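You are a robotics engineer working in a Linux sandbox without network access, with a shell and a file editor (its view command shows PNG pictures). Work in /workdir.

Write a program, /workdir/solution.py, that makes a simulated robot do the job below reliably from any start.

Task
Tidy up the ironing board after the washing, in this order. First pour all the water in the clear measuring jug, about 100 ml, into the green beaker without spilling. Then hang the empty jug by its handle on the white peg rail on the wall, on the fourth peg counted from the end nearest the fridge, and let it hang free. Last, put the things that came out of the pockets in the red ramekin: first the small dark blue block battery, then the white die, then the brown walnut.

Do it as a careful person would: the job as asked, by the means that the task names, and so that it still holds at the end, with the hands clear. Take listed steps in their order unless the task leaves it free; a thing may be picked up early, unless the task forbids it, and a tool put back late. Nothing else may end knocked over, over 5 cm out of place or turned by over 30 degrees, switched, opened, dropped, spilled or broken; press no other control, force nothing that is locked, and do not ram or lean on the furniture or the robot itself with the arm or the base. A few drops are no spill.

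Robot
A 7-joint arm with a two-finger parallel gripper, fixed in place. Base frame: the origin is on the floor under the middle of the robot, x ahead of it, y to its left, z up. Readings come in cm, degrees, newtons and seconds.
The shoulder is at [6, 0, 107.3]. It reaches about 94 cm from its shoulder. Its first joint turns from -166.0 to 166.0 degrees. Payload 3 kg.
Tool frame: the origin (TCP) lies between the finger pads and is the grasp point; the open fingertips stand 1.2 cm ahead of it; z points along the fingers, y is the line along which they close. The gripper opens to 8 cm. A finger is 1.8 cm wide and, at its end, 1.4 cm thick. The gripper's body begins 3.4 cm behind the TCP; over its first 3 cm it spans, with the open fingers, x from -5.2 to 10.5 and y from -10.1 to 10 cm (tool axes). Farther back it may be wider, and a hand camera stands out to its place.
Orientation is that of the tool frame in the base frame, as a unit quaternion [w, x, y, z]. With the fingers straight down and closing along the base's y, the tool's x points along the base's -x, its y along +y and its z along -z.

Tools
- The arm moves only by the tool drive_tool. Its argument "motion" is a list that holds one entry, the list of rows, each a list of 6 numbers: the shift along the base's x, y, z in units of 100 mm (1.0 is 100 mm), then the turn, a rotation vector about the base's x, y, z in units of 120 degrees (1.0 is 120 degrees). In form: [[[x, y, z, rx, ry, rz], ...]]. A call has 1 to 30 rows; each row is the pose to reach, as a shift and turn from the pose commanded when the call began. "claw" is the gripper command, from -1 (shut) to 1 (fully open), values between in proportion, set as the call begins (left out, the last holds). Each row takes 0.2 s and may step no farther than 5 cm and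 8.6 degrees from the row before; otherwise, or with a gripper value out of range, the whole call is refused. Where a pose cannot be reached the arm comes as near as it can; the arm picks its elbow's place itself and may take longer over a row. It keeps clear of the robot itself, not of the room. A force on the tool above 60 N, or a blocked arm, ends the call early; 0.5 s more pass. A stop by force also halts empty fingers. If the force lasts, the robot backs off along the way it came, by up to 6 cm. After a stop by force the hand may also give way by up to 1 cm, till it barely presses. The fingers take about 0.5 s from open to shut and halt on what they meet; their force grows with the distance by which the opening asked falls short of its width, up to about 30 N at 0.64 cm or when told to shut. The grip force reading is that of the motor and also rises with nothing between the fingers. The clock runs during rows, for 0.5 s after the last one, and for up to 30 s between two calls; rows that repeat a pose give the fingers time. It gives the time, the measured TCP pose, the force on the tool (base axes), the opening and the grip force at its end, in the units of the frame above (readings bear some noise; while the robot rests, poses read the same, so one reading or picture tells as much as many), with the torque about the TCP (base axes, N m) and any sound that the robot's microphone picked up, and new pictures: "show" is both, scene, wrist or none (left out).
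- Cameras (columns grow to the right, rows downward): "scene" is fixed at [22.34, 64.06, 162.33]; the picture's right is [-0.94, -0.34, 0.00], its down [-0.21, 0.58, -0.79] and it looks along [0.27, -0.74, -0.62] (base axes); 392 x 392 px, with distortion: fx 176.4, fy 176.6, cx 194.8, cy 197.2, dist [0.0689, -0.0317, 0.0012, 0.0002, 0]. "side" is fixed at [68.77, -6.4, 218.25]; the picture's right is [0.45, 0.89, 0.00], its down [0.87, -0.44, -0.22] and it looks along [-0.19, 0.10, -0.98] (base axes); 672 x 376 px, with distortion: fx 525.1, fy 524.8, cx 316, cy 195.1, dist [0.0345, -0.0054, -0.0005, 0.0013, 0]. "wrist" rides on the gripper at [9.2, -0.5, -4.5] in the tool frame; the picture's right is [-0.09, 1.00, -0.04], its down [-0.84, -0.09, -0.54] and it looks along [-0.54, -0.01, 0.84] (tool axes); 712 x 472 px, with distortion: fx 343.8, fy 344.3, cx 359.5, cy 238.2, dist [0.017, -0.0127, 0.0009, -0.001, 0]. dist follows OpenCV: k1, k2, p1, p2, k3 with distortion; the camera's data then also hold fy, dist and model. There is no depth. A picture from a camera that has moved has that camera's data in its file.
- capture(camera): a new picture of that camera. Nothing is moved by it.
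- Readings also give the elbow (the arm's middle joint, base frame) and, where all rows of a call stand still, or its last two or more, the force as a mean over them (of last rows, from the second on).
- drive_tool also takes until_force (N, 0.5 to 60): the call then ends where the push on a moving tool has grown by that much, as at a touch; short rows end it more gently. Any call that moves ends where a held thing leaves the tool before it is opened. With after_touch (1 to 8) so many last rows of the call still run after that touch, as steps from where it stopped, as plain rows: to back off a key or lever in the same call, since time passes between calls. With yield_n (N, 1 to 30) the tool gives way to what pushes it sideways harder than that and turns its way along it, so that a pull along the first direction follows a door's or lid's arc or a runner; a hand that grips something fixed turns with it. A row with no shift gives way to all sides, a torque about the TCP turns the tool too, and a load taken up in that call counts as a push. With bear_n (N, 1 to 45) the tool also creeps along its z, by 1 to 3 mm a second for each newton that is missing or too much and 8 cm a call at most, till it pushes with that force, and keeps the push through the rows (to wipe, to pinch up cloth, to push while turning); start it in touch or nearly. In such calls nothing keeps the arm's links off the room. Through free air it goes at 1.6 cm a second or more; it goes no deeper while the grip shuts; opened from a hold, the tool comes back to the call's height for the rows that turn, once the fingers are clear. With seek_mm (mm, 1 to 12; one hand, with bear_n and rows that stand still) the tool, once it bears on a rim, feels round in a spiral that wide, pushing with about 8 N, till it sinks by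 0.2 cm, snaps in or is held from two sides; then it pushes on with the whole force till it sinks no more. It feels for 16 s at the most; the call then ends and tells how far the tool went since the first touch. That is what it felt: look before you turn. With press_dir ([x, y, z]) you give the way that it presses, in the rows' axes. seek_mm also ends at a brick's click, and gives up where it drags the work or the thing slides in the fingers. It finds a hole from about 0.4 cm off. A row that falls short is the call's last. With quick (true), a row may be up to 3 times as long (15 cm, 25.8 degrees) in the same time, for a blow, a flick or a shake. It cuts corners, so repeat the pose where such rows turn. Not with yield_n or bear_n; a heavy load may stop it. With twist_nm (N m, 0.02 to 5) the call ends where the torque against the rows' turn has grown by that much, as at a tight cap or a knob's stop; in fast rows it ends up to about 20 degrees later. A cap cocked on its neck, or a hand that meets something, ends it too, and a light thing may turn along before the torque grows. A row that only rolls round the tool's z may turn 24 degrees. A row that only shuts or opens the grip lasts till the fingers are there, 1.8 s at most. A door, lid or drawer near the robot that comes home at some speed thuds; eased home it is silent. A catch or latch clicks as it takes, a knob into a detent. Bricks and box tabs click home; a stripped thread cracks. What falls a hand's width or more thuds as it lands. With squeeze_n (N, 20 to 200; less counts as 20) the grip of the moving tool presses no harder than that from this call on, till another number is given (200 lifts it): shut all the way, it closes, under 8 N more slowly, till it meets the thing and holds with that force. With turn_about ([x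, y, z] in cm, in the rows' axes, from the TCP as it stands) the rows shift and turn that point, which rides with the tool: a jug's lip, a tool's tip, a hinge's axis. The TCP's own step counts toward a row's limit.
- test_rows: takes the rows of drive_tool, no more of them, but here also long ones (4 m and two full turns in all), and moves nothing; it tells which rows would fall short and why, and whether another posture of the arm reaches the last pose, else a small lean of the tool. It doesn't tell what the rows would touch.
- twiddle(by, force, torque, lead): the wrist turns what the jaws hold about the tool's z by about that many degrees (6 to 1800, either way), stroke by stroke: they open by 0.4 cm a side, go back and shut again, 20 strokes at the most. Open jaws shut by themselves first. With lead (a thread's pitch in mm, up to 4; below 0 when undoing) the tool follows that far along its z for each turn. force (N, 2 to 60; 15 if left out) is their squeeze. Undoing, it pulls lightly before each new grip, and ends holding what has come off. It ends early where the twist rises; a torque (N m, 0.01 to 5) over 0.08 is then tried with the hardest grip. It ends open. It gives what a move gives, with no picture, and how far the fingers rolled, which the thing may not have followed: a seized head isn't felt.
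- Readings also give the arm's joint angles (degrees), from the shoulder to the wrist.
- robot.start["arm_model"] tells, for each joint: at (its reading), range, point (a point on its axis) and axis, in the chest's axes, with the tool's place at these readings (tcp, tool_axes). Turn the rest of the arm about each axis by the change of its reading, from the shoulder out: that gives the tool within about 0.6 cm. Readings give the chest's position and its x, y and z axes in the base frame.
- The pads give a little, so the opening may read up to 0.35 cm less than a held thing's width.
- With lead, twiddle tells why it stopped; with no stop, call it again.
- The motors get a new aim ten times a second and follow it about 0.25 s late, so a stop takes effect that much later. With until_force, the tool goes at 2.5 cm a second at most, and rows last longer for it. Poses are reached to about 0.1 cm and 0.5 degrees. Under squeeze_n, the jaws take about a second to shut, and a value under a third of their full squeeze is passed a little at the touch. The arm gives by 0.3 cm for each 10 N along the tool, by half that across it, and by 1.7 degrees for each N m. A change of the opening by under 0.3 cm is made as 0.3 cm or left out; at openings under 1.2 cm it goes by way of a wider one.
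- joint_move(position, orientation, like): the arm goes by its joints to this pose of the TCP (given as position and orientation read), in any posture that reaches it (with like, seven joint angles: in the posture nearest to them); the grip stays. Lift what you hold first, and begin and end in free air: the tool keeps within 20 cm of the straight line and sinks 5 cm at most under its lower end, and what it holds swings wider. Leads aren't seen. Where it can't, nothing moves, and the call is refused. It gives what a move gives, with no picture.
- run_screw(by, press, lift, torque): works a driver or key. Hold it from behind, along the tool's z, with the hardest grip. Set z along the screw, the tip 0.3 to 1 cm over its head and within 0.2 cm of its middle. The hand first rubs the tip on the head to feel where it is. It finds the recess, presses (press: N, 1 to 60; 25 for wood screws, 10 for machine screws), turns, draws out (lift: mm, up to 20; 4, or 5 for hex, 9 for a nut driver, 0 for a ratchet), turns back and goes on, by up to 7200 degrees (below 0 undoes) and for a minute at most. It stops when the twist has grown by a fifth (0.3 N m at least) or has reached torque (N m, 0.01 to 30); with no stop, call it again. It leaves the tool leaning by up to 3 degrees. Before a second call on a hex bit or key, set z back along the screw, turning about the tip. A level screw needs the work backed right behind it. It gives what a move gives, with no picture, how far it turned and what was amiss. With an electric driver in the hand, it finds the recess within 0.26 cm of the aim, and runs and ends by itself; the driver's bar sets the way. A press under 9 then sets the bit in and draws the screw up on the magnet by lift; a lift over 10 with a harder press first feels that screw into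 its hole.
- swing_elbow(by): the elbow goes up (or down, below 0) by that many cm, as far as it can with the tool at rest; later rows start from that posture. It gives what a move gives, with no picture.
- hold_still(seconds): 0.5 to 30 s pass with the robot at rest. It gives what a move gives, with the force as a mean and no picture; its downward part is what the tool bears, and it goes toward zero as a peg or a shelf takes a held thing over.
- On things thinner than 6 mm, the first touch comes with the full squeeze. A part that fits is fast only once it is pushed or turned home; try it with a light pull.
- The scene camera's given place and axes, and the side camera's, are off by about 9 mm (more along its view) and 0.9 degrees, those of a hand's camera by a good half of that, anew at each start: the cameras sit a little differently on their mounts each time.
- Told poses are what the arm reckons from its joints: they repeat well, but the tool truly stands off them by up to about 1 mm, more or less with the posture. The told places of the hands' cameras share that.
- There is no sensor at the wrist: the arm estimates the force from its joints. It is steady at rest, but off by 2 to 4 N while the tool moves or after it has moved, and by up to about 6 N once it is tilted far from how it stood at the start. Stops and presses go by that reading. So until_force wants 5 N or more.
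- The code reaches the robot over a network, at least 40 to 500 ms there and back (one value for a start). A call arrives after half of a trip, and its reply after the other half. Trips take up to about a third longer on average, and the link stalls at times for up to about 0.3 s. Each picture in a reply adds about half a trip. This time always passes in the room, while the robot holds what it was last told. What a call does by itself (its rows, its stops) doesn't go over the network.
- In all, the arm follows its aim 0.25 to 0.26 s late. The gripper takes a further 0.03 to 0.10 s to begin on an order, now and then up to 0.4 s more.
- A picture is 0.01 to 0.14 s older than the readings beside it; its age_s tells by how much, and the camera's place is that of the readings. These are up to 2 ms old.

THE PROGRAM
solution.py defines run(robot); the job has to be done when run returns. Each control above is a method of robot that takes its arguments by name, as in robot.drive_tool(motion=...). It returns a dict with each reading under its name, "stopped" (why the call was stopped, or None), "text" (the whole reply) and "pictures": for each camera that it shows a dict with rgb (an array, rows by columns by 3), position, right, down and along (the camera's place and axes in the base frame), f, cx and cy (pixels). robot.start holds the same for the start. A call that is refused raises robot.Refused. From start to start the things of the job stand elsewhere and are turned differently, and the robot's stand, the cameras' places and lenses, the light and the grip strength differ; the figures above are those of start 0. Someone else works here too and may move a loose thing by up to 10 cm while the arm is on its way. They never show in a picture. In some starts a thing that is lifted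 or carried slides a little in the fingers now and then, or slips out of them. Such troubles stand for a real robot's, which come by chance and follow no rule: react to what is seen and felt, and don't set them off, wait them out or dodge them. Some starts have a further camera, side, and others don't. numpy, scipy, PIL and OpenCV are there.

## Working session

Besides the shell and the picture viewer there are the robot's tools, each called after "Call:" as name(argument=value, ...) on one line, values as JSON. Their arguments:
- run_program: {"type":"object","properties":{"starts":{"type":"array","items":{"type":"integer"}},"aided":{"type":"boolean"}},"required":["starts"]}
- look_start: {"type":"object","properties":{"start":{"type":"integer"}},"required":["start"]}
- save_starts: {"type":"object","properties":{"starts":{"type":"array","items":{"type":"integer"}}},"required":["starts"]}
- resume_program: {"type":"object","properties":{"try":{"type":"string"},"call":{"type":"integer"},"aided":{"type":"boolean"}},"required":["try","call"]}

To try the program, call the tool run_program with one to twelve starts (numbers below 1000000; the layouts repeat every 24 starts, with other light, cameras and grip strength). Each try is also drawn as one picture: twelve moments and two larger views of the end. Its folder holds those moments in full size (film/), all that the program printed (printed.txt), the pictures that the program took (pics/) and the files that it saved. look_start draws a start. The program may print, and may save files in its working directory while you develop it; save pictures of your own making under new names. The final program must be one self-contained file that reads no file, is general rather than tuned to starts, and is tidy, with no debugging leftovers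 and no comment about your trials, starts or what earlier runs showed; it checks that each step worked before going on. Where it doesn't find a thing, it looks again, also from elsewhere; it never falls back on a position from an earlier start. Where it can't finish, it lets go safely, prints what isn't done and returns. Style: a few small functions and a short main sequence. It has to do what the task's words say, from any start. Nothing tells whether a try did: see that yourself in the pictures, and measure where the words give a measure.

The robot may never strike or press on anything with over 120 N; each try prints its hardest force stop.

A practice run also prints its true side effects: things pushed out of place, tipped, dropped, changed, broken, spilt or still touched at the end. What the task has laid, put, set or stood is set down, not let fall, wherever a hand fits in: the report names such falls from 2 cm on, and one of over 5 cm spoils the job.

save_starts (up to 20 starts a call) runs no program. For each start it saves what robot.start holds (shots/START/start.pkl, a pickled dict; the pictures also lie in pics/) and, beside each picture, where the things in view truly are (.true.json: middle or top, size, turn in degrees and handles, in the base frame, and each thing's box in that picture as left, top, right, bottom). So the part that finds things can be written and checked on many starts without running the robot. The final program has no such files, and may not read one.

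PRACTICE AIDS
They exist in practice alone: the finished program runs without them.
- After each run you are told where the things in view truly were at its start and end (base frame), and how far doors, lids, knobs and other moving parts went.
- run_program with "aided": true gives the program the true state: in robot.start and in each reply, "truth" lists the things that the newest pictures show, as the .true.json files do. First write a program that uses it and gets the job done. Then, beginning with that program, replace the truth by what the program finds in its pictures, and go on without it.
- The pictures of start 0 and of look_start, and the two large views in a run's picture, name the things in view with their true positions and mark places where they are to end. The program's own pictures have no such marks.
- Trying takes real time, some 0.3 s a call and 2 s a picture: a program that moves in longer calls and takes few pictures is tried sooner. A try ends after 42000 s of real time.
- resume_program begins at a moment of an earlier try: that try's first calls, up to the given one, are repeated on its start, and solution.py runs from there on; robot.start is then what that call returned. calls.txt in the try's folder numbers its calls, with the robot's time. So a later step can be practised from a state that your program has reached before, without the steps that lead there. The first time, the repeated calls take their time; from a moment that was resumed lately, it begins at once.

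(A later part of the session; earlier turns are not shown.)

Call:
run_program(starts=[0,1,2,3,4,5,6,7,8,9,10,11], aided=true)

```text
start 0: the program ran to its end; ended at 14 s after 14 calls; force stops 0; side effects: none; picture: runs/003_start0/film.png
truly, at the start (base frame, cm): measuring jug middle [73.6, 7.0, 95.0], turned 41.0 degrees; picnic beaker middle [35.5, 44.3, 92.5], turned 8.0 degrees; nine volt battery middle [47.3, 4.0, 89.0], turned -20.0 degrees; ramekin middle [65.6, -9.7, 89.8], turned 5.0 degrees; die middle [55.6, 21.8, 88.7], turned 73.0 degrees; walnut middle [61.2, -19.5, 89.2], turned 111.0 degrees
truly, at the end (base frame, cm): measuring jug middle [73.6, 7.0, 95.0], turned 41.0 degrees; picnic beaker middle [35.5, 44.3, 92.5], turned 8.0 degrees; nine volt battery middle [47.3, 4.0, 89.0], turned -20.0 degrees; ramekin middle [65.6, -9.7, 89.8], turned 5.0 degrees; die middle [55.6, 21.8, 88.7], turned 73.0 degrees; walnut middle [61.2, -19.5, 89.2], turned 111.0 degrees
/workdir/runs/003_start0 ['Refused', 'start']
t: 7.0
position: [5.99, 32.04, 146.05]
orientation: [-0.001, -0.706, 0.708, -0.001]
force: [0.1, 0.4, -1.3]
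moment: [0.24, 0.06, -0.01]
grip_width: 7.99
grasp_force: 0.1
joint angles: [70.0, -24.3, 11.5, 81.6, 5.5, 122.3, -6.4]
elbow: [2.52, -4.7, 139.4]
joints allow a turn about the tool's z of: [0.0, -220.0]
chest position: [-0.01, -0.0, 107.31]
chest axes: [[1.0, 0.0, 0.0], [0.0, 1.0, 0.0], [0.0, 0.0, 1.0]]
dict_keys(['stopped', 'text', 't', 'position', 'orientation', 'force', 'moment', 'grip_width', 'grasp_force', 'joint angles', 'elbow', "joints allow a turn about the tool's z of", 'chest position', 'chest axes', 'truth', 'pictures'])
taken dict_keys(['stopped', 'text', 'taken', 'truth', 'pictures'])
t: 13.2
position: [39.85, 12.32, 149.99]
orientation: [0.254, -0.169, 0.951, 0.042]
force: [-1.1, 0.9, -0.4]
moment: [0.13, 0.0, -0.09]
grip_width: 7.99
grasp_force: 0.0
joint angles: [49.9, -37.4, -13.1, 96.0, -16.7, 91.3, 12.5]
elbow: [-0.78, -10.99, 137.3]
joints allow a turn about the tool's z of: [120.0, -250.0]
chest position: [-0.01, -0.0, 107.31]
chest axes: [[1.0, 0.0, 0.0], [0.0, 1.0, 0.0], [0.0, 0.0, 1.0]]
{'stopped': None, 'text': 'would fall short: row 2 (row 2: the arm is stretched; short by 55.8 cm and 0.0 degrees; no clear posture reaches the last pose from here)', 'would fall short': 'row 2 (row 2: the arm is stretched; short by 55.8 cm and 0.0 degrees; no clear posture reaches the last pose from here)', 'truth': [{'name': 'measuring jug', 'centre': [73.6, 7.0, 95.0], 'size': [17.3, 12.0, 14.5], 'yaw': 41.0, 'tilt': 0, 'foot_top_z': [87.7, 102.2], 'handles': [[79.7, 12.2, 95.7]]}, {'name': 'picnic beaker', 'centre': [35.5, 44.3, 92.5], 'size': [7.0, 7.2, 9.5], 'yaw': 8.0, 'tilt': 0, 'foot_top_z': [87.7, 97.2]}, {'name': 'nine volt battery', 'centre': [47.3, 4.0, 89.0], 'size': [4.8, 1.7, 2.6], 'yaw': -20.0, 'tilt': 0, 'foot_top_z': [87.7, 90.3]}, {'name': 'ramekin',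 'centre': [65.6, -9.7, 89.8], 'size': [8.6, 8.6, 4.2], 'yaw': 5.0, 'tilt': 0, 'foot_top_z': [87.7, 92.0]}, {'name': 'die', 'centre': [55.6, 21.8, 88.7], 'size': [1.9, 1.9, 1.9], 'yaw': 73.0, 'tilt': 0, 'foot_top_z': [87.7, 89.6]}, {'name': 'walnut', 'centre': [61.2, -19.5, 89.2], 'size': [3.8, 3.1, 3.0], 'yaw': 111.0, 'tilt': 0, 'foot_top_z': [87.7, 90.7]}], 'pictures': {}}

start 1: the program ran to its end; ended at 19 s after 14 calls; force stops 0; side effects: none; picture: runs/003_start1/film.png
truly, at the start (base frame, cm): measuring jug middle [29.9, 37.3, 94.2], turned 104.0 degrees; picnic beaker middle [27.0, 59.9, 91.7], turned -92.0 degrees; nine volt battery middle [75.8, 32.7, 88.2], turned 72.0 degrees; ramekin middle [64.4, 38.0, 89.1], turned -49.0 degrees; die middle [58.7, 55.2, 87.9], turned 146.0 degrees; walnut middle [74.0, 45.0, 88.4], turned -41.0 degrees
truly, at the end (base frame, cm): measuring jug middle [29.9, 37.3, 94.2], turned 104.0 degrees; picnic beaker middle [27.0, 59.9, 91.7], turned -92.0 degrees; nine volt battery middle [75.8, 32.7, 88.2], turned 72.0 degrees; ramekin middle [64.4, 38.0, 89.1], turned -49.0 degrees; die middle [58.7, 55.2, 87.9], turned 146.0 degrees; walnut middle [74.0, 45.0, 88.4], turned -41.0 degrees
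/workdir/runs/003_start1 ['Refused', 'start']
t: 9.3
position: [6.06, 31.97, 145.97]
orientation: [-0.001, -0.705, 0.709, -0.002]
force: [-2.1, 0.1, -1.3]
moment: [0.11, -0.35, 0.01]
grip_width: 8.0
grasp_force: 0.1
joint angles: [97.2, -23.8, -4.2, 82.1, -2.1, 121.8, 2.6]
elbow: [7.2, -5.1, 139.52]
joints allow a turn about the tool's z of: [10.0, -230.0]
chest position: [0.01, -0.01, 107.3]
chest axes: [[1.0, 0.0, 0.0], [0.0, 1.0, 0.0], [0.0, 0.0, 1.0]]
dict_keys(['stopped', 'text', 't', 'position', 'orientation', 'force', 'moment', 'grip_width', 'grasp_force', 'joint angles', 'elbow', "joints allow a turn about the tool's z of", 'chest position', 'chest axes', 'truth', 'pictures'])
taken dict_keys(['stopped', 'text', 'taken', 'truth', 'pictures'])
t: 17.6
position: [39.79, 12.28, 149.99]
orientation: [0.253, -0.168, 0.952, 0.044]
force: [-2.7, 0.2, -0.8]
moment: [0.02, -0.33, -0.17]
grip_width: 8.0
grasp_force: 0.0
joint angles: [86.9, -45.5, -24.0, 93.8, -38.9, 101.9, 28.8]
elbow: [8.41, -17.39, 134.8]
joints allow a turn about the tool's z of: [110.0, -250.0]
chest position: [0.01, -0.01, 107.3]
chest axes: [[1.0, -0.0001, 0.0], [0.0001, 1.0, -0.0001], [0.0, 0.0001, 1.0]]
{'stopped': None, 'text': 'would fall short: row 2 (row 2: joint 1 at its end (1 is at the shoulder); short by 56.0 cm and 0.0 degrees; no clear posture reaches the last pose from here)', 'would fall short': 'row 2 (row 2: joint 1 at its end (1 is at the shoulder); short by 56.0 cm and 0.0 degrees; no clear posture reaches the last pose from here)', 'truth': [{'name': 'measuring jug', 'centre': [29.9, 37.3, 94.2], 'size': [17.3, 12.0, 14.5], 'yaw': 104.0, 'tilt': 0, 'foot_top_z': [86.9, 101.4], 'handles': [[27.9, 45.1, 94.9]]}, {'name': 'picnic beaker', 'centre': [27.0, 59.9, 91.7], 'size': [7.0, 7.2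, 9.5], 'yaw': -92.0, 'tilt': 0, 'foot_top_z': [86.9, 96.5]}, {'name': 'nine volt battery', 'centre': [75.8, 32.7, 88.2], 'size': [4.8, 1.7, 2.6], 'yaw': 72.0, 'tilt': 0, 'foot_top_z': [86.9, 89.5]}, {'name': 'ramekin', 'centre': [64.4, 38.0, 89.1], 'size': [8.6, 8.6, 4.2], 'yaw': -49.0, 'tilt': 0, 'foot_top_z': [86.9, 91.2]}, {'name': 'die', 'centre': [58.7, 55.2, 87.9], 'size': [1.9, 1.9, 1.9], 'yaw': 146.0, 'tilt': 0, 'foot_top_z': [86.9, 88.9]}, {'name': 'walnut', 'centre': [74.0, 45.0, 88.4], 'size': [3.8, 3.1, 3.0], 'yaw': -41.0, 'tilt': 0, 'foot_top_z': [86.9, 89.9]}], 'pictures': {}}

start 2: the program ran to its end; ended at 18 s after 14 calls; force stops 0; side effects: none; picture: runs/003_start2/film.png
truly, at the start (base frame, cm): measuring jug middle [9.4, 35.4, 94.8], turned 100.0 degrees; picnic beaker middle [9.7, 61.8, 92.3], turned 26.0 degrees; nine volt battery middle [34.2, 58.5, 88.8], turned -102.0 degrees; ramekin middle [43.9, 44.7, 89.7], turned 37.0 degrees; die middle [43.5, 65.4, 88.5], turned -152.0 degrees; walnut middle [41.6, 34.8, 89.0], turned -38.0 degrees
truly, at the end (base frame, cm): measuring jug middle [9.4, 35.4, 94.8], turned 100.0 degrees; picnic beaker middle [9.7, 61.8, 92.3], turned 26.0 degrees; nine volt battery middle [34.2, 58.5, 88.8], turned -102.0 degrees; ramekin middle [43.9, 44.7, 89.7], turned 37.0 degrees; die middle [43.5, 65.4, 88.5], turned -152.0 degrees; walnut middle [41.6, 34.8, 89.0], turned -38.0 degrees
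/workdir/runs/003_start2 ['Refused', 'start']
t: 8.8
position: [5.97, 32.01, 145.95]
orientation: [0.001, 0.708, -0.706, 0.001]
force: [-0.3, -0.4, 0.6]
moment: [0.06, -0.05, 0.07]
grip_width: 8.0
grasp_force: 0.0
joint angles: [99.6, -23.9, -5.5, 82.2, -2.6, 121.7, 2.9]
elbow: [7.7, -5.09, 139.51]
joints allow a turn about the tool's z of: [50.0, -230.0]
chest position: [-0.0, -0.0, 107.31]
chest axes: [[1.0, 0.0001, 0.0], [-0.0001, 1.0, 0.0], [0.0, 0.0, 1.0]]
dict_keys(['stopped', 'text', 't', 'position', 'orientation', 'force', 'moment', 'grip_width', 'grasp_force', 'joint angles', 'elbow', "joints allow a turn about the tool's z of", 'chest position', 'chest axes', 'truth', 'pictures'])
taken dict_keys(['stopped', 'text', 'taken', 'truth', 'pictures'])
t: 16.4
position: [39.77, 12.36, 150.1]
orientation: [0.253, -0.166, 0.952, 0.044]
force: [-1.3, 0.7, -1.8]
moment: [-0.15, -0.29, 0.05]
grip_width: 8.0
grasp_force: 0.3
joint angles: [77.8, -42.8, -22.1, 94.4, -33.1, 98.4, 25.0]
elbow: [5.69, -16.21, 135.7]
joints allow a turn about the tool's z of: [110.0, -250.0]
chest position: [-0.0, -0.01, 107.31]
chest axes: [[1.0, -0.0001, 0.0], [0.0001, 1.0, 0.0001], [0.0, -0.0001, 1.0]]
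{'stopped': None, 'text': 'would fall short: row 2 (row 2: joint 1 at its end (1 is at the shoulder); short by 56.0 cm and 0.0 degrees; no clear posture reaches the last pose from here)', 'would fall short': 'row 2 (row 2: joint 1 at its end (1 is at the shoulder); short by 56.0 cm and 0.0 degrees; no clear posture reaches the last pose from here)', 'truth': [{'name': 'measuring jug', 'centre': [9.4, 35.4, 94.8], 'size': [17.3, 12.0, 14.5], 'yaw': 100.0, 'tilt': 0, 'foot_top_z': [87.5, 102.0], 'handles': [[8.0, 43.3, 95.5]]}, {'name': 'picnic beaker', 'centre': [9.7, 61.8, 92.3], 'size': [7.0, 7.2, 9.5], 'yaw': 26.0, 'tilt': 0, 'foot_top_z': [87.5, 97.1]}, {'name': 'nine volt battery', 'centre': [34.2, 58.5, 88.8], 'size': [4.8, 1.7, 2.6], 'yaw': -102.0, 'tilt': 0, 'foot_top_z': [87.5, 90.1]}, {'name': 'ramekin', 'centre': [43.9, 44.7, 89.7], 'size': [8.6, 8.6, 4.2], 'yaw': 37.0, 'tilt': 0, 'foot_top_z': [87.5, 91.8]}, {'name': 'die', 'centre': [43.5, 65.4, 88.5], 'size': [1.8, 1.8, 1.8], 'yaw': -152.0, 'tilt': 0, 'foot_top_z': [87.5, 89.4]}, {'name': 'walnut', 'centre': [41.6, 34.8, 89.0], 'size': [3.8, 3.1, 3.0], 'yaw': -38.0, 'tilt': 0, 'foot_top_z': [87.5, 90.5]}], 'pictures': {}}

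start 3: the program ran to its end; ended at 15 s after 14 calls; force stops 0; side effects: none; picture: runs/003_start3/film.png
truly, at the start (base frame, cm): measuring jug middle [40.5, 36.9, 94.7], turned 81.0 degrees; picnic beaker middle [11.3, 29.7, 92.2], turned 59.0 degrees; nine volt battery middle [64.8, 29.7, 88.8], turned 155.0 degrees; ramekin middle [55.2, 46.1, 89.6], turned 66.0 degrees; die middle [45.0, 24.2, 88.3], turned -163.0 degrees; walnut middle [77.7, 21.1, 89.0], turned -52.0 degrees
truly, at the end (base frame, cm): measuring jug middle [40.5, 36.9, 94.7], turned 81.0 degrees; picnic beaker middle [11.3, 29.7, 92.2], turned 59.0 degrees; nine volt battery middle [64.8, 29.7, 88.8], turned 155.0 degrees; ramekin middle [55.2, 46.1, 89.6], turned 66.0 degrees; die middle [45.0, 24.2, 88.3], turned -163.0 degrees; walnut middle [77.7, 21.1, 89.0], turned -52.0 degrees
/workdir/runs/003_start3 ['Refused', 'start']
t: 8.0
position: [5.97, 31.95, 145.96]
orientation: [0.0, -0.705, 0.709, -0.004]
force: [0.1, -1.9, 0.7]
moment: [0.09, 0.19, 0.14]
grip_width: 7.99
grasp_force: 0.2
joint angles: [84.4, -23.7, 3.4, 82.0, 1.3, 122.0, -1.6]
elbow: [4.99, -5.12, 139.48]
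joints allow a turn about the tool's z of: [0.0, -230.0]
chest position: [-0.0, -0.01, 107.29]
chest axes: [[1.0, 0.0, 0.0], [0.0, 1.0, 0.0], [0.0, 0.0, 1.0]]
dict_keys(['stopped', 'text', 't', 'position', 'orientation', 'force', 'moment', 'grip_width', 'grasp_force', 'joint angles', 'elbow', "joints allow a turn about the tool's z of", 'chest position', 'chest axes', 'truth', 'pictures'])
taken dict_keys(['stopped', 'text', 'taken', 'truth', 'pictures'])
t: 14.3
position: [39.74, 12.29, 149.99]
orientation: [0.257, -0.171, 0.95, 0.046]
force: [1.1, 0.0, -1.0]
moment: [0.02, -0.06, 0.05]
grip_width: 7.99
grasp_force: 0.1
joint angles: [63.4, -40.1, -18.0, 96.0, -24.5, 93.5, 18.4]
elbow: [1.89, -14.0, 136.5]
joints allow a turn about the tool's z of: [120.0, -250.0]
chest position: [-0.0, -0.01, 107.29]
chest axes: [[1.0, -0.0001, 0.0], [0.0001, 1.0, 0.0], [0.0, 0.0, 1.0]]
{'stopped': None, 'text': 'would fall short: row 2 (row 2: the arm is stretched; short by 55.8 cm and 0.0 degrees; no clear posture reaches the last pose from here)', 'would fall short': 'row 2 (row 2: the arm is stretched; short by 55.8 cm and 0.0 degrees; no clear posture reaches the last pose from here)', 'truth': [{'name': 'measuring jug', 'centre': [40.5, 36.9, 94.7], 'size': [17.3, 12.0, 14.5], 'yaw': 81.0, 'tilt': 0, 'foot_top_z': [87.5, 102.0], 'handles': [[41.7, 44.9, 95.4]]}, {'name': 'picnic beaker', 'centre': [11.3, 29.7, 92.2], 'size': [7.0, 7.2, 9.5], 'yaw': 59.0, 'tilt': 0, 'foot_top_z': [87.5, 97.0]}, {'name': 'nine volt battery', 'centre': [64.8, 29.7, 88.8], 'size': [4.8, 1.7, 2.6], 'yaw': 155.0, 'tilt': 0, 'foot_top_z': [87.5, 90.1]}, {'name': 'ramekin', 'centre': [55.2, 46.1, 89.6], 'size': [8.6, 8.6, 4.2], 'yaw': 66.0, 'tilt': 0, 'foot_top_z': [87.5, 91.7]}, {'name': 'die', 'centre':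 [45.0, 24.2, 88.3], 'size': [1.7, 1.7, 1.7], 'yaw': -163.0, 'tilt': 0, 'foot_top_z': [87.5, 89.2]}, {'name': 'walnut', 'centre': [77.7, 21.1, 89.0], 'size': [3.8, 3.1, 3.0], 'yaw': -52.0, 'tilt': 0, 'foot_top_z': [87.5, 90.5]}], 'pictures': {}}

start 4: the program ran to its end; ended at 15 s after 14 calls; force stops 0; side effects: none; picture: runs/003_start4/film.png
truly, at the start (base frame, cm): measuring jug middle [39.4, 57.5, 95.1], turned -62.0 degrees; picnic beaker middle [29.7, 33.5, 92.6], turned -38.0 degrees; nine volt battery middle [58.0, 38.2, 89.1], turned -39.0 degrees; ramekin middle [58.2, 30.8, 90.0], turned 22.0 degrees; die middle [55.7, 57.6, 88.7], turned -35.0 degrees; walnut middle [68.0, 30.4, 89.3], turned 78.0 degrees
truly, at the end (base frame, cm): measuring jug middle [39.4, 57.5, 95.1], turned -62.0 degrees; picnic beaker middle [29.7, 33.5, 92.6], turned -38.0 degrees; nine volt battery middle [58.0, 38.2, 89.1], turned -39.0 degrees; ramekin middle [58.2, 30.8, 90.0], turned 22.0 degrees; die middle [55.7, 57.6, 88.7], turned -35.0 degrees; walnut middle [68.0, 30.4, 89.3], turned 78.0 degrees
/workdir/runs/003_start4 ['Refused', 'start']
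t: 7.8
position: [5.96, 31.99, 145.91]
orientation: [-0.002, -0.707, 0.707, -0.001]
force: [1.7, 0.1, -0.3]
moment: [-0.04, 0.41, 0.05]
grip_width: 8.0
grasp_force: 0.0
joint angles: [90.9, -23.8, -0.6, 82.3, -0.1, 121.7, 0.3]
elbow: [6.2, -5.2, 139.5]
joints allow a turn about the tool's z of: [10.0, -230.0]
chest position: [0.01, 0.0, 107.31]
chest axes: [[1.0, 0.0, 0.0], [0.0, 1.0, 0.0], [0.0, 0.0, 1.0]]
dict_keys(['stopped', 'text', 't', 'position', 'orientation', 'force', 'moment', 'grip_width', 'grasp_force', 'joint angles', 'elbow', "joints allow a turn about the tool's z of", 'chest position', 'chest axes', 'truth', 'pictures'])
taken dict_keys(['stopped', 'text', 'taken', 'truth', 'pictures'])
t: 14.3
position: [39.82, 12.35, 149.96]
orientation: [0.257, -0.167, 0.951, 0.048]
force: [1.1, 2.0, -1.6]
moment: [-0.39, 0.26, -0.02]
grip_width: 8.0
grasp_force: 0.0
joint angles: [68.2, -41.1, -19.6, 95.7, -27.3, 94.6, 20.9]
elbow: [2.98, -14.9, 136.21]
joints allow a turn about the tool's z of: [110.0, -250.0]
chest position: [0.01, 0.0, 107.31]
chest axes: [[1.0, 0.0, 0.0], [0.0, 1.0, 0.0], [0.0, 0.0, 1.0]]
{'stopped': None, 'text': 'would fall short: row 2 (row 2: the arm is stretched; short by 55.7 cm and 0.0 degrees; no clear posture reaches the last pose from here)', 'would fall short': 'row 2 (row 2: the arm is stretched; short by 55.7 cm and 0.0 degrees; no clear posture reaches the last pose from here)', 'truth': [{'name': 'measuring jug', 'centre': [39.4, 57.5, 95.1], 'size': [17.3, 12.0, 14.5], 'yaw': -62.0, 'tilt': 0, 'foot_top_z': [87.8, 102.3], 'handles': [[43.2, 50.4, 95.8]]}, {'name': 'picnic beaker', 'centre': [29.7, 33.5, 92.6], 'size': [7.0, 7.2, 9.5], 'yaw': -38.0, 'tilt': 0, 'foot_top_z': [87.8, 97.4]}, {'name': 'nine volt battery', 'centre': [58.0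, 38.2, 89.1], 'size': [4.8, 1.7, 2.6], 'yaw': -39.0, 'tilt': 0, 'foot_top_z': [87.8, 90.4]}, {'name': 'ramekin', 'centre': [58.2, 30.8, 90.0], 'size': [8.6, 8.6, 4.2], 'yaw': 22.0, 'tilt': 0, 'foot_top_z': [87.8, 92.1]}, {'name': 'die', 'centre': [55.7, 57.6, 88.7], 'size': [1.8, 1.8, 1.8], 'yaw': -35.0, 'tilt': 0, 'foot_top_z': [87.8, 89.6]}, {'name': 'walnut', 'centre': [68.0, 30.4, 89.3], 'size': [3.8, 3.1, 3.0], 'yaw': 78.0, 'tilt': 0, 'foot_top_z': [87.8, 90.8]}], 'pictures': {}}

start 5: the program ran to its end; ended at 14 s after 14 calls; force stops 0; side effects: none; picture: runs/003_start5/film.png
truly, at the start (base frame, cm): measuring jug middle [64.9, 39.8, 95.5], turned 88.0 degrees; picnic beaker middle [34.7, 60.2, 93.0], turned 166.0 degrees; nine volt battery middle [53.1, 12.2, 89.6], turned 84.0 degrees; ramekin middle [65.3, 8.0, 90.4], turned 33.0 degrees; die middle [49.2, 21.4, 89.2], turned 0.0 degrees; walnut middle [77.5, 24.3, 89.8], turned -65.0 degrees
truly, at the end (base frame, cm): measuring jug middle [64.9, 39.8, 95.5], turned 88.0 degrees; picnic beaker middle [34.7, 60.2, 93.0], turned 166.0 degrees; nine volt battery middle [53.1, 12.2, 89.6], turned 84.0 degrees; ramekin middle [65.3, 8.0, 90.4], turned 33.0 degrees; die middle [49.2, 21.4, 89.2], turned 0.0 degrees; walnut middle [77.5, 24.3, 89.8], turned -65.0 degrees
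/workdir/runs/003_start5 ['Refused', 'start']
t: 6.9
position: [5.99, 32.0, 146.04]
orientation: [-0.002, 0.707, -0.707, -0.003]
force: [1.0, -0.5, -0.1]
moment: [-0.25, 0.08, 0.02]
grip_width: 8.0
grasp_force: 0.0
joint angles: [76.1, -24.4, 7.9, 82.4, 4.0, 121.4, -4.6]
elbow: [3.6, -5.2, 139.5]
joints allow a turn about the tool's z of: [0.0, -220.0]
chest position: [-0.01, 0.01, 107.3]
chest axes: [[1.0, 0.0001, 0.0], [-0.0001, 1.0, 0.0], [0.0, 0.0, 1.0]]
dict_keys(['stopped', 'text', 't', 'position', 'orientation', 'force', 'moment', 'grip_width', 'grasp_force', 'joint angles', 'elbow', "joints allow a turn about the tool's z of", 'chest position', 'chest axes', 'truth', 'pictures'])
taken dict_keys(['stopped', 'text', 'taken', 'truth', 'pictures'])
t: 13.2
position: [39.78, 12.3, 150.04]
orientation: [0.255, -0.168, 0.951, 0.043]
force: [-0.2, -0.5, 0.1]
moment: [-0.13, 0.16, 0.09]
grip_width: 8.0
grasp_force: 0.1
joint angles: [56.4, -38.5, -15.6, 95.8, -20.4, 92.4, 15.4]
elbow: [0.41, -12.41, 137.0]
joints allow a turn about the tool's z of: [120.0, -250.0]
chest position: [-0.01, 0.01, 107.3]
chest axes: [[1.0, 0.0, 0.0001], [0.0, 1.0, 0.0], [-0.0001, 0.0, 1.0]]
{'stopped': None, 'text': 'would fall short: row 2 (row 2: the arm is stretched; short by 55.9 cm and 0.0 degrees; no clear posture reaches the last pose from here)', 'would fall short': 'row 2 (row 2: the arm is stretched; short by 55.9 cm and 0.0 degrees; no clear posture reaches the last pose from here)', 'truth': [{'name': 'measuring jug', 'centre': [64.9, 39.8, 95.5], 'size': [17.3, 12.0, 14.5], 'yaw': 88.0, 'tilt': 0, 'foot_top_z': [88.3, 102.8], 'handles': [[65.2, 47.8, 96.2]]}, {'name': 'picnic beaker', 'centre': [34.7, 60.2, 93.0], 'size': [7.0, 7.2, 9.5], 'yaw': 166.0, 'tilt': 0, 'foot_top_z': [88.3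, 97.8]}, {'name': 'nine volt battery', 'centre': [53.1, 12.2, 89.6], 'size': [4.8, 1.7, 2.6], 'yaw': 84.0, 'tilt': 0, 'foot_top_z': [88.3, 90.9]}, {'name': 'ramekin', 'centre': [65.3, 8.0, 90.4], 'size': [8.6, 8.6, 4.2], 'yaw': 33.0, 'tilt': 0, 'foot_top_z': [88.3, 92.5]}, {'name': 'die', 'centre': [49.2, 21.4, 89.2], 'size': [1.8, 1.8, 1.8], 'yaw': 0.0, 'tilt': 0, 'foot_top_z': [88.3, 90.1]}, {'name': 'walnut', 'centre': [77.5, 24.3, 89.8], 'size': [3.8, 3.1, 3.0], 'yaw': -65.0, 'tilt': 0, 'foot_top_z': [88.3, 91.3]}], 'pictures': {}}

start 6: the program ran to its end; ended at 17 s after 14 calls; force stops 0; side effects: none; picture: runs/003_start6/film.png
truly, at the start (base frame, cm): measuring jug middle [-0.6, 60.2, 94.7], turned -158.0 degrees; picnic beaker middle [-0.5, 44.0, 92.3], turned -20.0 degrees; nine volt battery middle [22.9, 62.5, 88.8], turned 10.0 degrees; ramekin middle [29.7, 40.9, 89.6], turned 82.0 degrees; die middle [13.8, 67.6, 88.4], turned -140.0 degrees; walnut middle [51.4, 40.1, 89.0], turned 166.0 degrees
truly, at the end (base frame, cm): measuring jug middle [-0.6, 60.2, 94.7], turned -158.0 degrees; picnic beaker middle [-0.5, 44.0, 92.3], turned -20.0 degrees; nine volt battery middle [22.9, 62.5, 88.8], turned 10.0 degrees; ramekin middle [29.7, 40.9, 89.6], turned 82.0 degrees; die middle [13.8, 67.6, 88.4], turned -140.0 degrees; walnut middle [51.4, 40.1, 89.0], turned 166.0 degrees
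/workdir/runs/003_start6 ['Refused', 'start']
t: 8.3
position: [6.0, 31.98, 145.99]
orientation: [0.002, 0.707, -0.707, 0.0]
force: [1.3, -0.1, 0.0]
moment: [0.03, 0.25, -0.15]
grip_width: 8.0
grasp_force: 0.0
joint angles: [97.3, -23.8, -4.3, 82.1, -1.8, 121.8, 2.4]
elbow: [7.29, -5.12, 139.52]
joints allow a turn about the tool's z of: [50.0, -230.0]
chest position: [-0.0, 0.0, 107.3]
chest axes: [[1.0, 0.0, -0.0001], [0.0, 1.0, 0.0], [0.0001, 0.0, 1.0]]
dict_keys(['stopped', 'text', 't', 'position', 'orientation', 'force', 'moment', 'grip_width', 'grasp_force', 'joint angles', 'elbow', "joints allow a turn about the tool's z of", 'chest position', 'chest axes', 'truth', 'pictures'])
taken dict_keys(['stopped', 'text', 'taken', 'truth', 'pictures'])
t: 15.8
position: [39.75, 12.25, 150.05]
orientation: [0.257, -0.167, 0.951, 0.045]
force: [-0.4, 1.3, -1.4]
moment: [0.0, 0.0, -0.2]
grip_width: 8.0
grasp_force: 0.0
joint angles: [75.4, -42.8, -21.5, 95.1, -31.9, 97.1, 24.0]
elbow: [4.91, -16.11, 135.7]
joints allow a turn about the tool's z of: [110.0, -250.0]
chest position: [-0.0, 0.01, 107.3]
chest axes: [[1.0, -0.0001, 0.0], [0.0001, 1.0, -0.0001], [0.0, 0.0001, 1.0]]
{'stopped': None, 'text': 'would fall short: row 2 (row 2: joint 1 at its end (1 is at the shoulder); short by 55.8 cm and 0.0 degrees; no clear posture reaches the last pose from here)', 'would fall short': 'row 2 (row 2: joint 1 at its end (1 is at the shoulder); short by 55.8 cm and 0.0 degrees; no clear posture reaches the last pose from here)', 'truth': [{'name': 'measuring jug', 'centre': [-0.6, 60.2, 94.7], 'size': [17.3, 12.0, 14.5], 'yaw': -158.0, 'tilt': 0, 'foot_top_z': [87.5, 102.0], 'handles': [[-8.1, 57.1, 95.5]]}, {'name': 'picnic beaker', 'centre': [-0.5, 44.0, 92.3], 'size': [7.0, 7.2,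 9.5], 'yaw': -20.0, 'tilt': 0, 'foot_top_z': [87.5, 97.0]}, {'name': 'nine volt battery', 'centre': [22.9, 62.5, 88.8], 'size': [4.8, 1.7, 2.6], 'yaw': 10.0, 'tilt': 0, 'foot_top_z': [87.5, 90.1]}, {'name': 'ramekin', 'centre': [29.7, 40.9, 89.6], 'size': [8.6, 8.6, 4.2], 'yaw': 82.0, 'tilt': 0, 'foot_top_z': [87.5, 91.7]}, {'name': 'die', 'centre': [13.8, 67.6, 88.4], 'size': [1.8, 1.8, 1.8], 'yaw': -140.0, 'tilt': 0, 'foot_top_z': [87.5, 89.3]}, {'name': 'walnut', 'centre': [51.4, 40.1, 89.0], 'size': [3.8, 3.1, 3.0], 'yaw': 166.0, 'tilt': 0, 'foot_top_z': [87.5, 90.5]}], 'pictures': {}}

start 7: the program ran to its end; ended at 14 s after 14 calls; force stops 0; side effects: none; picture: runs/003_start7/film.png
truly, at the start (base frame, cm): measuring jug middle [39.0, 50.9, 94.7], turned 83.0 degrees; picnic beaker middle [17.9, 33.2, 92.2], turned -116.0 degrees; nine volt battery middle [48.1, 35.5, 88.7], turned 114.0 degrees; ramekin middle [67.3, 51.2, 89.5], turned -7.0 degrees; die middle [57.9, 45.8, 88.3], turned -65.0 degrees; walnut middle [68.1, 32.0, 88.9], turned -131.0 degrees
truly, at the end (base frame, cm): measuring jug middle [39.0, 50.9, 94.7], turned 83.0 degrees; picnic beaker middle [17.9, 33.2, 92.2], turned -116.0 degrees; nine volt battery middle [48.1, 35.5, 88.7], turned 114.0 degrees; ramekin middle [67.3, 51.2, 89.5], turned -7.0 degrees; die middle [57.9, 45.8, 88.3], turned -65.0 degrees; walnut middle [68.1, 32.0, 88.9], turned -131.0 degrees
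/workdir/runs/003_start7 ['Refused', 'start']
t: 7.7
position: [6.04, 31.9, 145.97]
orientation: [-0.002, -0.707, 0.708, 0.0]
force: [-0.6, 0.9, -0.1]
moment: [-0.22, 0.05, 0.02]
grip_width: 8.01
grasp_force: 0.1
joint angles: [91.6, -23.8, -1.0, 82.2, -0.3, 121.8, 0.6]
elbow: [6.31, -5.19, 139.5]
joints allow a turn about the tool's z of: [80.0, -230.0]
chest position: [-0.01, -0.01, 107.29]
chest axes: [[1.0, 0.0, 0.0], [0.0, 1.0, 0.0], [0.0, 0.0, 1.0]]
dict_keys(['stopped', 'text', 't', 'position', 'orientation', 'force', 'moment', 'grip_width', 'grasp_force', 'joint angles', 'elbow', "joints allow a turn about the tool's z of", 'chest position', 'chest axes', 'truth', 'pictures'])
taken dict_keys(['stopped', 'text', 'taken', 'truth', 'pictures'])
t: 13.6
position: [39.83, 12.32, 149.97]
orientation: [0.254, -0.169, 0.951, 0.045]
force: [-1.3, 0.2, -0.2]
moment: [0.17, 0.07, -0.07]
grip_width: 8.01
grasp_force: 0.1
joint angles: [63.2, -39.6, -18.1, 95.5, -24.1, 93.8, 18.2]
elbow: [1.9, -13.8, 136.6]
joints allow a turn about the tool's z of: [120.0, -250.0]
chest position: [-0.02, -0.01, 107.29]
chest axes: [[1.0, 0.0, 0.0001], [0.0, 1.0, 0.0], [-0.0001, 0.0, 1.0]]
{'stopped': None, 'text': 'would fall short: row 2 (row 2: the arm is stretched; short by 55.9 cm and 0.0 degrees; no clear posture reaches the last pose from here)', 'would fall short': 'row 2 (row 2: the arm is stretched; short by 55.9 cm and 0.0 degrees; no clear posture reaches the last pose from here)', 'truth': [{'name': 'measuring jug', 'centre': [39.0, 50.9, 94.7], 'size': [17.3, 12.0, 14.5], 'yaw': 83.0, 'tilt': 0, 'foot_top_z': [87.4, 101.9], 'handles': [[40.0, 58.8, 95.4]]}, {'name': 'picnic beaker', 'centre': [17.9, 33.2, 92.2], 'size': [7.0, 7.2, 9.5], 'yaw': -116.0, 'tilt': 0, 'foot_top_z': [87.4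, 96.9]}, {'name': 'nine volt battery', 'centre': [48.1, 35.5, 88.7], 'size': [4.8, 1.7, 2.6], 'yaw': 114.0, 'tilt': 0, 'foot_top_z': [87.4, 90.0]}, {'name': 'ramekin', 'centre': [67.3, 51.2, 89.5], 'size': [8.6, 8.6, 4.2], 'yaw': -7.0, 'tilt': 0, 'foot_top_z': [87.4, 91.7]}, {'name': 'die', 'centre': [57.9, 45.8, 88.3], 'size': [1.7, 1.7, 1.7], 'yaw': -65.0, 'tilt': 0, 'foot_top_z': [87.4, 89.1]}, {'name': 'walnut', 'centre': [68.1, 32.0, 88.9], 'size': [3.8, 3.1, 3.0], 'yaw': -131.0, 'tilt': 0, 'foot_top_z': [87.4, 90.4]}], 'pictures': {}}

start 8: the program ran to its end; ended at 17 s after 14 calls; force stops 0; side effects: none; picture: runs/003_start8/film.png
truly, at the start (base frame, cm): measuring jug middle [49.2, 42.6, 95.8], turned -3.0 degrees; picnic beaker middle [31.4, 37.9, 93.3], turned -107.0 degrees; nine volt battery middle [69.0, 54.1, 89.9], turned -168.0 degrees; ramekin middle [65.6, 36.0, 90.7], turned -95.0 degrees; die middle [50.2, 58.0, 89.5], turned -67.0 degrees; walnut middle [60.6, 47.6, 90.1], turned 132.0 degrees
truly, at the end (base frame, cm): measuring jug middle [49.2, 42.6, 95.8], turned -3.0 degrees; picnic beaker middle [31.4, 37.9, 93.3], turned -107.0 degrees; nine volt battery middle [69.0, 54.1, 89.9], turned -168.0 degrees; ramekin middle [65.6, 36.0, 90.7], turned -95.0 degrees; die middle [50.2, 58.0, 89.5], turned -67.0 degrees; walnut middle [60.6, 47.6, 90.1], turned 132.0 degrees
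/workdir/runs/003_start8 ['Refused', 'start']
t: 8.9
position: [6.0, 31.97, 146.03]
orientation: [0.002, -0.706, 0.708, -0.001]
force: [-0.7, 1.1, -0.1]
moment: [0.05, -0.17, -0.03]
grip_width: 8.01
grasp_force: 0.1
joint angles: [97.1, -23.9, -4.0, 82.1, -2.1, 121.7, 2.4]
elbow: [7.2, -5.12, 139.51]
joints allow a turn about the tool's z of: [0.0, -230.0]
chest position: [-0.01, 0.01, 107.3]
chest axes: [[1.0, 0.0, 0.0], [0.0, 1.0, 0.0], [0.0, 0.0, 1.0]]
dict_keys(['stopped', 'text', 't', 'position', 'orientation', 'force', 'moment', 'grip_width', 'grasp_force', 'joint angles', 'elbow', "joints allow a turn about the tool's z of", 'chest position', 'chest axes', 'truth', 'pictures'])
taken dict_keys(['stopped', 'text', 'taken', 'truth', 'pictures'])
t: 16.0
position: [39.83, 12.27, 149.99]
orientation: [0.256, -0.168, 0.951, 0.045]
force: [-2.8, 1.4, 0.5]
moment: [-0.14, -0.22, -0.06]
grip_width: 8.01
grasp_force: 0.1
joint angles: [81.2, -44.2, -22.9, 94.6, -35.5, 99.2, 26.4]
elbow: [6.6, -16.9, 135.29]
joints allow a turn about the tool's z of: [110.0, -250.0]
chest position: [-0.01, 0.01, 107.3]
chest axes: [[1.0, 0.0, 0.0], [0.0, 1.0, 0.0], [0.0, 0.0, 1.0]]
{'stopped': None, 'text': 'would fall short: row 2 (row 2: joint 1 at its end (1 is at the shoulder); short by 55.9 cm and 0.0 degrees; no clear posture reaches the last pose from here)', 'would fall short': 'row 2 (row 2: joint 1 at its end (1 is at the shoulder); short by 55.9 cm and 0.0 degrees; no clear posture reaches the last pose from here)', 'truth': [{'name': 'measuring jug', 'centre': [49.2, 42.6, 95.8], 'size': [17.3, 12.0, 14.5], 'yaw': -3.0, 'tilt': 0, 'foot_top_z': [88.6, 103.1], 'handles': [[57.2, 42.3, 96.5]]}, {'name': 'picnic beaker', 'centre': [31.4, 37.9, 93.3], 'size': [7.0, 7.2, 9.5], 'yaw':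 -107.0, 'tilt': 0, 'foot_top_z': [88.6, 98.1]}, {'name': 'nine volt battery', 'centre': [69.0, 54.1, 89.9], 'size': [4.8, 1.7, 2.6], 'yaw': -168.0, 'tilt': 0, 'foot_top_z': [88.6, 91.2]}, {'name': 'ramekin', 'centre': [65.6, 36.0, 90.7], 'size': [8.6, 8.6, 4.2], 'yaw': -95.0, 'tilt': 0, 'foot_top_z': [88.6, 92.8]}, {'name': 'die', 'centre': [50.2, 58.0, 89.5], 'size': [1.9, 1.9, 1.9], 'yaw': -67.0, 'tilt': 0, 'foot_top_z': [88.6, 90.5]}, {'name': 'walnut', 'centre': [60.6, 47.6, 90.1], 'size': [3.8, 3.1, 3.0], 'yaw': 132.0, 'tilt': 0, 'foot_top_z': [88.6, 91.6]}], 'pictures': {}}

start 9: the program ran to its end; ended at 14 s after 14 calls; force stops 0; side effects: none; picture: runs/003_start9/film.png
truly, at the start (base frame, cm): measuring jug middle [39.0, 48.6, 96.1], turned 180.0 degrees; picnic beaker middle [17.0, 37.4, 93.6], turned -99.0 degrees; nine volt battery middle [58.7, 54.0, 90.2], turned -91.0 degrees; ramekin middle [68.2, 59.2, 91.0], turned 46.0 degrees; die middle [78.8, 40.1, 89.7], turned -60.0 degrees; walnut middle [66.3, 39.7, 90.4], turned -174.0 degrees
truly, at the end (base frame, cm): measuring jug middle [39.0, 48.6, 96.1], turned 180.0 degrees; picnic beaker middle [17.0, 37.4, 93.6], turned -99.0 degrees; nine volt battery middle [58.7, 54.0, 90.2], turned -91.0 degrees; ramekin middle [68.2, 59.2, 91.0], turned 46.0 degrees; die middle [78.8, 40.1, 89.7], turned -60.0 degrees; walnut middle [66.3, 39.7, 90.4], turned -174.0 degrees
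/workdir/runs/003_start9 ['Refused', 'start']
t: 7.7
position: [5.93, 32.01, 145.94]
orientation: [0.0, 0.708, -0.707, 0.002]
force: [0.3, 1.0, 0.3]
moment: [-0.08, 0.02, -0.11]
grip_width: 7.99
grasp_force: 0.0
joint angles: [91.9, -23.7, -1.0, 82.2, -0.7, 121.7, 0.5]
elbow: [6.29, -5.09, 139.52]
joints allow a turn about the tool's z of: [0.0, -230.0]
chest position: [0.0, 0.01, 107.29]
chest axes: [[1.0, 0.0, 0.0001], [0.0, 1.0, -0.0001], [-0.0001, 0.0001, 1.0]]
dict_keys(['stopped', 'text', 't', 'position', 'orientation', 'force', 'moment', 'grip_width', 'grasp_force', 'joint angles', 'elbow', "joints allow a turn about the tool's z of", 'chest position', 'chest axes', 'truth', 'pictures'])
taken dict_keys(['stopped', 'text', 'taken', 'truth', 'pictures'])
t: 13.9
position: [39.8, 12.29, 150.03]
orientation: [0.257, -0.166, 0.951, 0.044]
force: [-0.3, -0.8, -0.5]
moment: [0.07, -0.23, -0.11]
grip_width: 7.99
grasp_force: 0.1
joint angles: [71.7, -41.7, -20.5, 95.2, -29.7, 96.0, 22.5]
elbow: [4.0, -15.39, 136.01]
joints allow a turn about the tool's z of: [110.0, -250.0]
chest position: [0.01, -0.01, 107.29]
chest axes: [[1.0, -0.0001, 0.0001], [0.0001, 1.0, 0.0], [-0.0001, 0.0, 1.0]]
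{'stopped': None, 'text': 'would fall short: row 2 (row 2: joint 1 at its end (1 is at the shoulder); short by 55.8 cm and 0.0 degrees; no clear posture reaches the last pose from here)', 'would fall short': 'row 2 (row 2: joint 1 at its end (1 is at the shoulder); short by 55.8 cm and 0.0 degrees; no clear posture reaches the last pose from here)', 'truth': [{'name': 'measuring jug', 'centre': [39.0, 48.6, 96.1], 'size': [17.3, 12.0, 14.5], 'yaw': 180.0, 'tilt': 0, 'foot_top_z': [88.9, 103.4], 'handles': [[31.0, 48.6, 96.8]]}, {'name': 'picnic beaker', 'centre': [17.0, 37.4, 93.6], 'size': [7.0, 7.2, 9.5], 'yaw': -99.0, 'tilt': 0, 'foot_top_z': [88.9, 98.4]}, {'name': 'nine volt battery', 'centre': [58.7, 54.0, 90.2], 'size': [4.8, 1.7, 2.6], 'yaw': -91.0, 'tilt': 0, 'foot_top_z': [88.9, 91.5]}, {'name': 'ramekin', 'centre': [68.2, 59.2, 91.0], 'size': [8.6, 8.6, 4.2], 'yaw': 46.0, 'tilt': 0, 'foot_top_z': [88.9, 93.1]}, {'name': 'die', 'centre': [78.8, 40.1, 89.7], 'size': [1.7, 1.7, 1.7], 'yaw': -60.0, 'tilt': 0, 'foot_top_z': [88.9, 90.6]}, {'name': 'walnut', 'centre': [66.3, 39.7, 90.4], 'size': [3.8, 3.1, 3.0], 'yaw': -174.0, 'tilt': 0, 'foot_top_z': [88.9, 91.9]}], 'pictures': {}}

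start 10: the program ran to its end; ended at 19 s after 14 calls; force stops 0; side effects: none; picture: runs/003_start10/film.png
truly, at the start (base frame, cm): measuring jug middle [51.5, 34.7, 94.3], turned 33.0 degrees; picnic beaker middle [19.2, 58.0, 91.9], turned -114.0 degrees; nine volt battery middle [47.7, 14.8, 88.4], turned 53.0 degrees; ramekin middle [65.0, 25.8, 89.2], turned 75.0 degrees; die middle [61.2, 50.0, 88.0], turned -129.0 degrees; walnut middle [79.9, 26.9, 88.6], turned 77.0 degrees
truly, at the end (base frame, cm): measuring jug middle [51.5, 34.7, 94.3], turned 33.0 degrees; picnic beaker middle [19.2, 58.0, 91.9], turned -114.0 degrees; nine volt battery middle [47.7, 14.8, 88.4], turned 53.0 degrees; ramekin middle [65.0, 25.8, 89.2], turned 75.0 degrees; die middle [61.2, 50.0, 88.0], turned -129.0 degrees; walnut middle [79.9, 26.9, 88.6], turned 77.0 degrees
/workdir/runs/003_start10 ['Refused', 'start']
t: 8.9
position: [6.04, 32.01, 146.01]
orientation: [0.0, -0.707, 0.708, 0.0]
force: [0.0, -0.2, 0.1]
moment: [0.02, 0.07, -0.02]
grip_width: 8.0
grasp_force: 0.1
joint angles: [85.1, -23.7, 2.8, 82.0, 1.4, 121.7, -1.5]
elbow: [5.2, -5.1, 139.61]
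joints allow a turn about the tool's z of: [10.0, -230.0]
chest position: [0.0, -0.0, 107.29]
chest axes: [[1.0, 0.0, 0.0], [0.0, 1.0, 0.0], [0.0, 0.0, 1.0]]
dict_keys(['stopped', 'text', 't', 'position', 'orientation', 'force', 'moment', 'grip_width', 'grasp_force', 'joint angles', 'elbow', "joints allow a turn about the tool's z of", 'chest position', 'chest axes', 'truth', 'pictures'])
taken dict_keys(['stopped', 'text', 'taken', 'truth', 'pictures'])
t: 17.1
position: [39.82, 12.26, 149.97]
orientation: [0.257, -0.166, 0.951, 0.043]
force: [-1.0, -1.3, -1.6]
moment: [0.05, 0.0, 0.03]
grip_width: 8.0
grasp_force: 0.0
joint angles: [62.6, -39.8, -17.8, 96.0, -24.3, 93.4, 18.4]
elbow: [1.71, -13.82, 136.59]
joints allow a turn about the tool's z of: [120.0, -250.0]
chest position: [0.0, -0.0, 107.29]
chest axes: [[1.0, 0.0, 0.0], [0.0, 1.0, 0.0], [0.0, 0.0, 1.0]]
{'stopped': None, 'text': 'would fall short: row 2 (row 2: the arm is stretched; short by 55.7 cm and 0.0 degrees; no clear posture reaches the last pose from here)', 'would fall short': 'row 2 (row 2: the arm is stretched; short by 55.7 cm and 0.0 degrees; no clear posture reaches the last pose from here)', 'truth': [{'name': 'measuring jug', 'centre': [51.5, 34.7, 94.3], 'size': [17.3, 12.0, 14.5], 'yaw': 33.0, 'tilt': 0, 'foot_top_z': [87.1, 101.6], 'handles': [[58.3, 39.1, 95.1]]}, {'name': 'picnic beaker', 'centre': [19.2, 58.0, 91.9], 'size': [7.0, 7.2, 9.5], 'yaw': -114.0, 'tilt': 0, 'foot_top_z': [87.1, 96.6]}, {'name': 'nine volt battery', 'centre': [47.7, 14.8, 88.4], 'size': [4.8, 1.7, 2.6], 'yaw': 53.0, 'tilt': 0, 'foot_top_z': [87.1, 89.7]}, {'name': 'ramekin', 'centre': [65.0, 25.8, 89.2], 'size': [8.6, 8.6, 4.2], 'yaw': 75.0, 'tilt': 0, 'foot_top_z': [87.1, 91.3]}, {'name': 'die', 'centre': [61.2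, 50.0, 88.0], 'size': [1.7, 1.7, 1.7], 'yaw': -129.0, 'tilt': 0, 'foot_top_z': [87.1, 88.8]}, {'name': 'walnut', 'centre': [79.9, 26.9, 88.6], 'size': [3.8, 3.1, 3.0], 'yaw': 77.0, 'tilt': 0, 'foot_top_z': [87.1, 90.1]}], 'pictures': {}}

start 11: the program ran to its end; ended at 18 s after 14 calls; force stops 0; side effects: none; picture: runs/003_start11/film.png
truly, at the start (base frame, cm): measuring jug middle [28.7, 39.0, 95.3], turned 6.0 degrees; picnic beaker middle [5.5, 42.9, 92.8], turned 124.0 degrees; nine volt battery middle [66.3, 35.8, 89.3], turned 103.0 degrees; ramekin middle [43.5, 41.2, 90.2], turned -96.0 degrees; die middle [44.3, 50.9, 88.9], turned 81.0 degrees; walnut middle [59.0, 28.6, 89.5], turned -9.0 degrees
truly, at the end (base frame, cm): measuring jug middle [28.7, 39.0, 95.3], turned 6.0 degrees; picnic beaker middle [5.5, 42.9, 92.8], turned 124.0 degrees; nine volt battery middle [66.3, 35.8, 89.3], turned 103.0 degrees; ramekin middle [43.5, 41.2, 90.2], turned -96.0 degrees; die middle [44.3, 50.9, 88.9], turned 81.0 degrees; walnut middle [59.0, 28.6, 89.5], turned -9.0 degrees
/workdir/runs/003_start11 ['Refused', 'start']
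t: 8.6
position: [6.0, 31.91, 146.06]
orientation: [0.002, 0.708, -0.706, 0.002]
force: [0.4, 0.3, 0.6]
moment: [0.06, 0.11, 0.1]
grip_width: 8.0
grasp_force: 0.1
joint angles: [100.8, -23.8, -6.2, 81.7, -2.9, 122.2, 3.3]
elbow: [7.88, -5.0, 139.5]
joints allow a turn about the tool's z of: [20.0, -230.0]
chest position: [-0.0, -0.0, 107.29]
chest axes: [[1.0, 0.0, 0.0], [0.0, 1.0, 0.0], [0.0, 0.0, 1.0]]
dict_keys(['stopped', 'text', 't', 'position', 'orientation', 'force', 'moment', 'grip_width', 'grasp_force', 'joint angles', 'elbow', "joints allow a turn about the tool's z of", 'chest position', 'chest axes', 'truth', 'pictures'])
taken dict_keys(['stopped', 'text', 'taken', 'truth', 'pictures'])
t: 16.5
position: [39.78, 12.32, 150.0]
orientation: [0.252, -0.165, 0.953, 0.043]
force: [-1.8, -2.0, -0.6]
moment: [0.07, -0.21, 0.03]
grip_width: 8.0
grasp_force: 0.2
joint angles: [86.5, -45.2, -23.9, 93.6, -38.6, 102.0, 28.9]
elbow: [8.29, -17.3, 134.91]
joints allow a turn about the tool's z of: [110.0, -250.0]
chest position: [-0.0, -0.0, 107.29]
chest axes: [[1.0, -0.0001, 0.0], [0.0001, 1.0, 0.0], [0.0, 0.0, 1.0]]
{'stopped': None, 'text': 'would fall short: row 2 (row 2: joint 1 at its end (1 is at the shoulder); short by 56.0 cm and 0.0 degrees; no clear posture reaches the last pose from here)', 'would fall short': 'row 2 (row 2: joint 1 at its end (1 is at the shoulder); short by 56.0 cm and 0.0 degrees; no clear posture reaches the last pose from here)', 'truth': [{'name': 'measuring jug', 'centre': [28.7, 39.0, 95.3], 'size': [17.3, 12.0, 14.5], 'yaw': 6.0, 'tilt': 0, 'foot_top_z': [88.0, 102.5], 'handles': [[36.7, 39.9, 96.0]]}, {'name': 'picnic beaker', 'centre': [5.5, 42.9, 92.8], 'size': [7.0, 7.2, 9.5], 'yaw': 124.0, 'tilt': 0, 'foot_top_z': [88.0, 97.6]},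 {'name': 'nine volt battery', 'centre': [66.3, 35.8, 89.3], 'size': [4.8, 1.7, 2.6], 'yaw': 103.0, 'tilt': 0, 'foot_top_z': [88.0, 90.6]}, {'name': 'ramekin', 'centre': [43.5, 41.2, 90.2], 'size': [8.6, 8.6, 4.2], 'yaw': -96.0, 'tilt': 0, 'foot_top_z': [88.0, 92.3]}, {'name': 'die', 'centre': [44.3, 50.9, 88.9], 'size': [1.7, 1.7, 1.7], 'yaw': 81.0, 'tilt': 0, 'foot_top_z': [88.0, 89.8]}, {'name': 'walnut', 'centre': [59.0, 28.6, 89.5], 'size': [3.8, 3.1, 3.0], 'yaw': -9.0, 'tilt': 0, 'foot_top_z': [88.0, 91.0]}], 'pictures': {}}
```

```bash
cd /workdir
ls runs/003_start0 runs/003_start0/film runs/003_start0/pics; cat runs/003_start0/calls.txt | cut -c1-150 | head -5
cat > tmp/sh.py <<'E'
import pickle,sys,numpy as np,cv2
def grid(ims,nc,path,scale=1):
    h=max(i.shape[0] for i in ims); w=max(i.shape[1] for i in ims)
    ims=[cv2.copyMakeBorder(i if i.ndim==3 else np.dstack([i]*3),0,h-i.shape[0],0,w-i.shape[1],0) for i in ims]
    while len(ims)%nc: ims.append(ims[0]*0)
    g=np.vstack([np.hstack(ims[k:k+nc]) for k in range(0,len(ims),nc)])
    if scale!=1: g=cv2.resize(g,None,fx=scale,fy=scale,interpolation=cv2.INTER_AREA if scale<1 else cv2.INTER_CUBIC)
    cv2.imwrite(path,g[:,:,::-1])
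def load(run): return pickle.load(open(f'/workdir/runs/{run}/log.pkl','rb'))
if __name__=='__main__':
    L=load(sys.argv[1]); grid([l['pic']['rgb'] for l in L if l['cam']=='wrist'],int(sys.argv[2]),'tmp/v.png',float(sys.argv[3]))
E
python3 tmp/sh.py 003_start10 3 0.75
```

```text
runs/003_start0:
calls.txt
film
film.png
log.pkl
pics
printed.txt
solution.py

runs/003_start0/film:
00_0s.png
01_0s.png
02_7s.png
03_7s.png
04_7s.png
05_13s.png
06_13s.png
07_14s.png
08_14s.png
09_14s.png
10_14s.png
11_14s.png

runs/003_start0/pics:
000_scene.json
000_scene.png
000_side.json
000_side.png
000_wrist.json
000_wrist.png
002_wrist.json
002_wrist.png
004_wrist.json
004_wrist.png
007_wrist.json
007_wrist.png
009_wrist.json
009_wrist.png
011_wrist.json
011_wrist.png
014_wrist.json
014_wrist.png
016_scene.json
016_scene.png
1 1.4 s drive_tool
2 1.5 s capture
3 3.8 s drive_tool
4 3.9 s capture
5 7.0 s drive_tool
```

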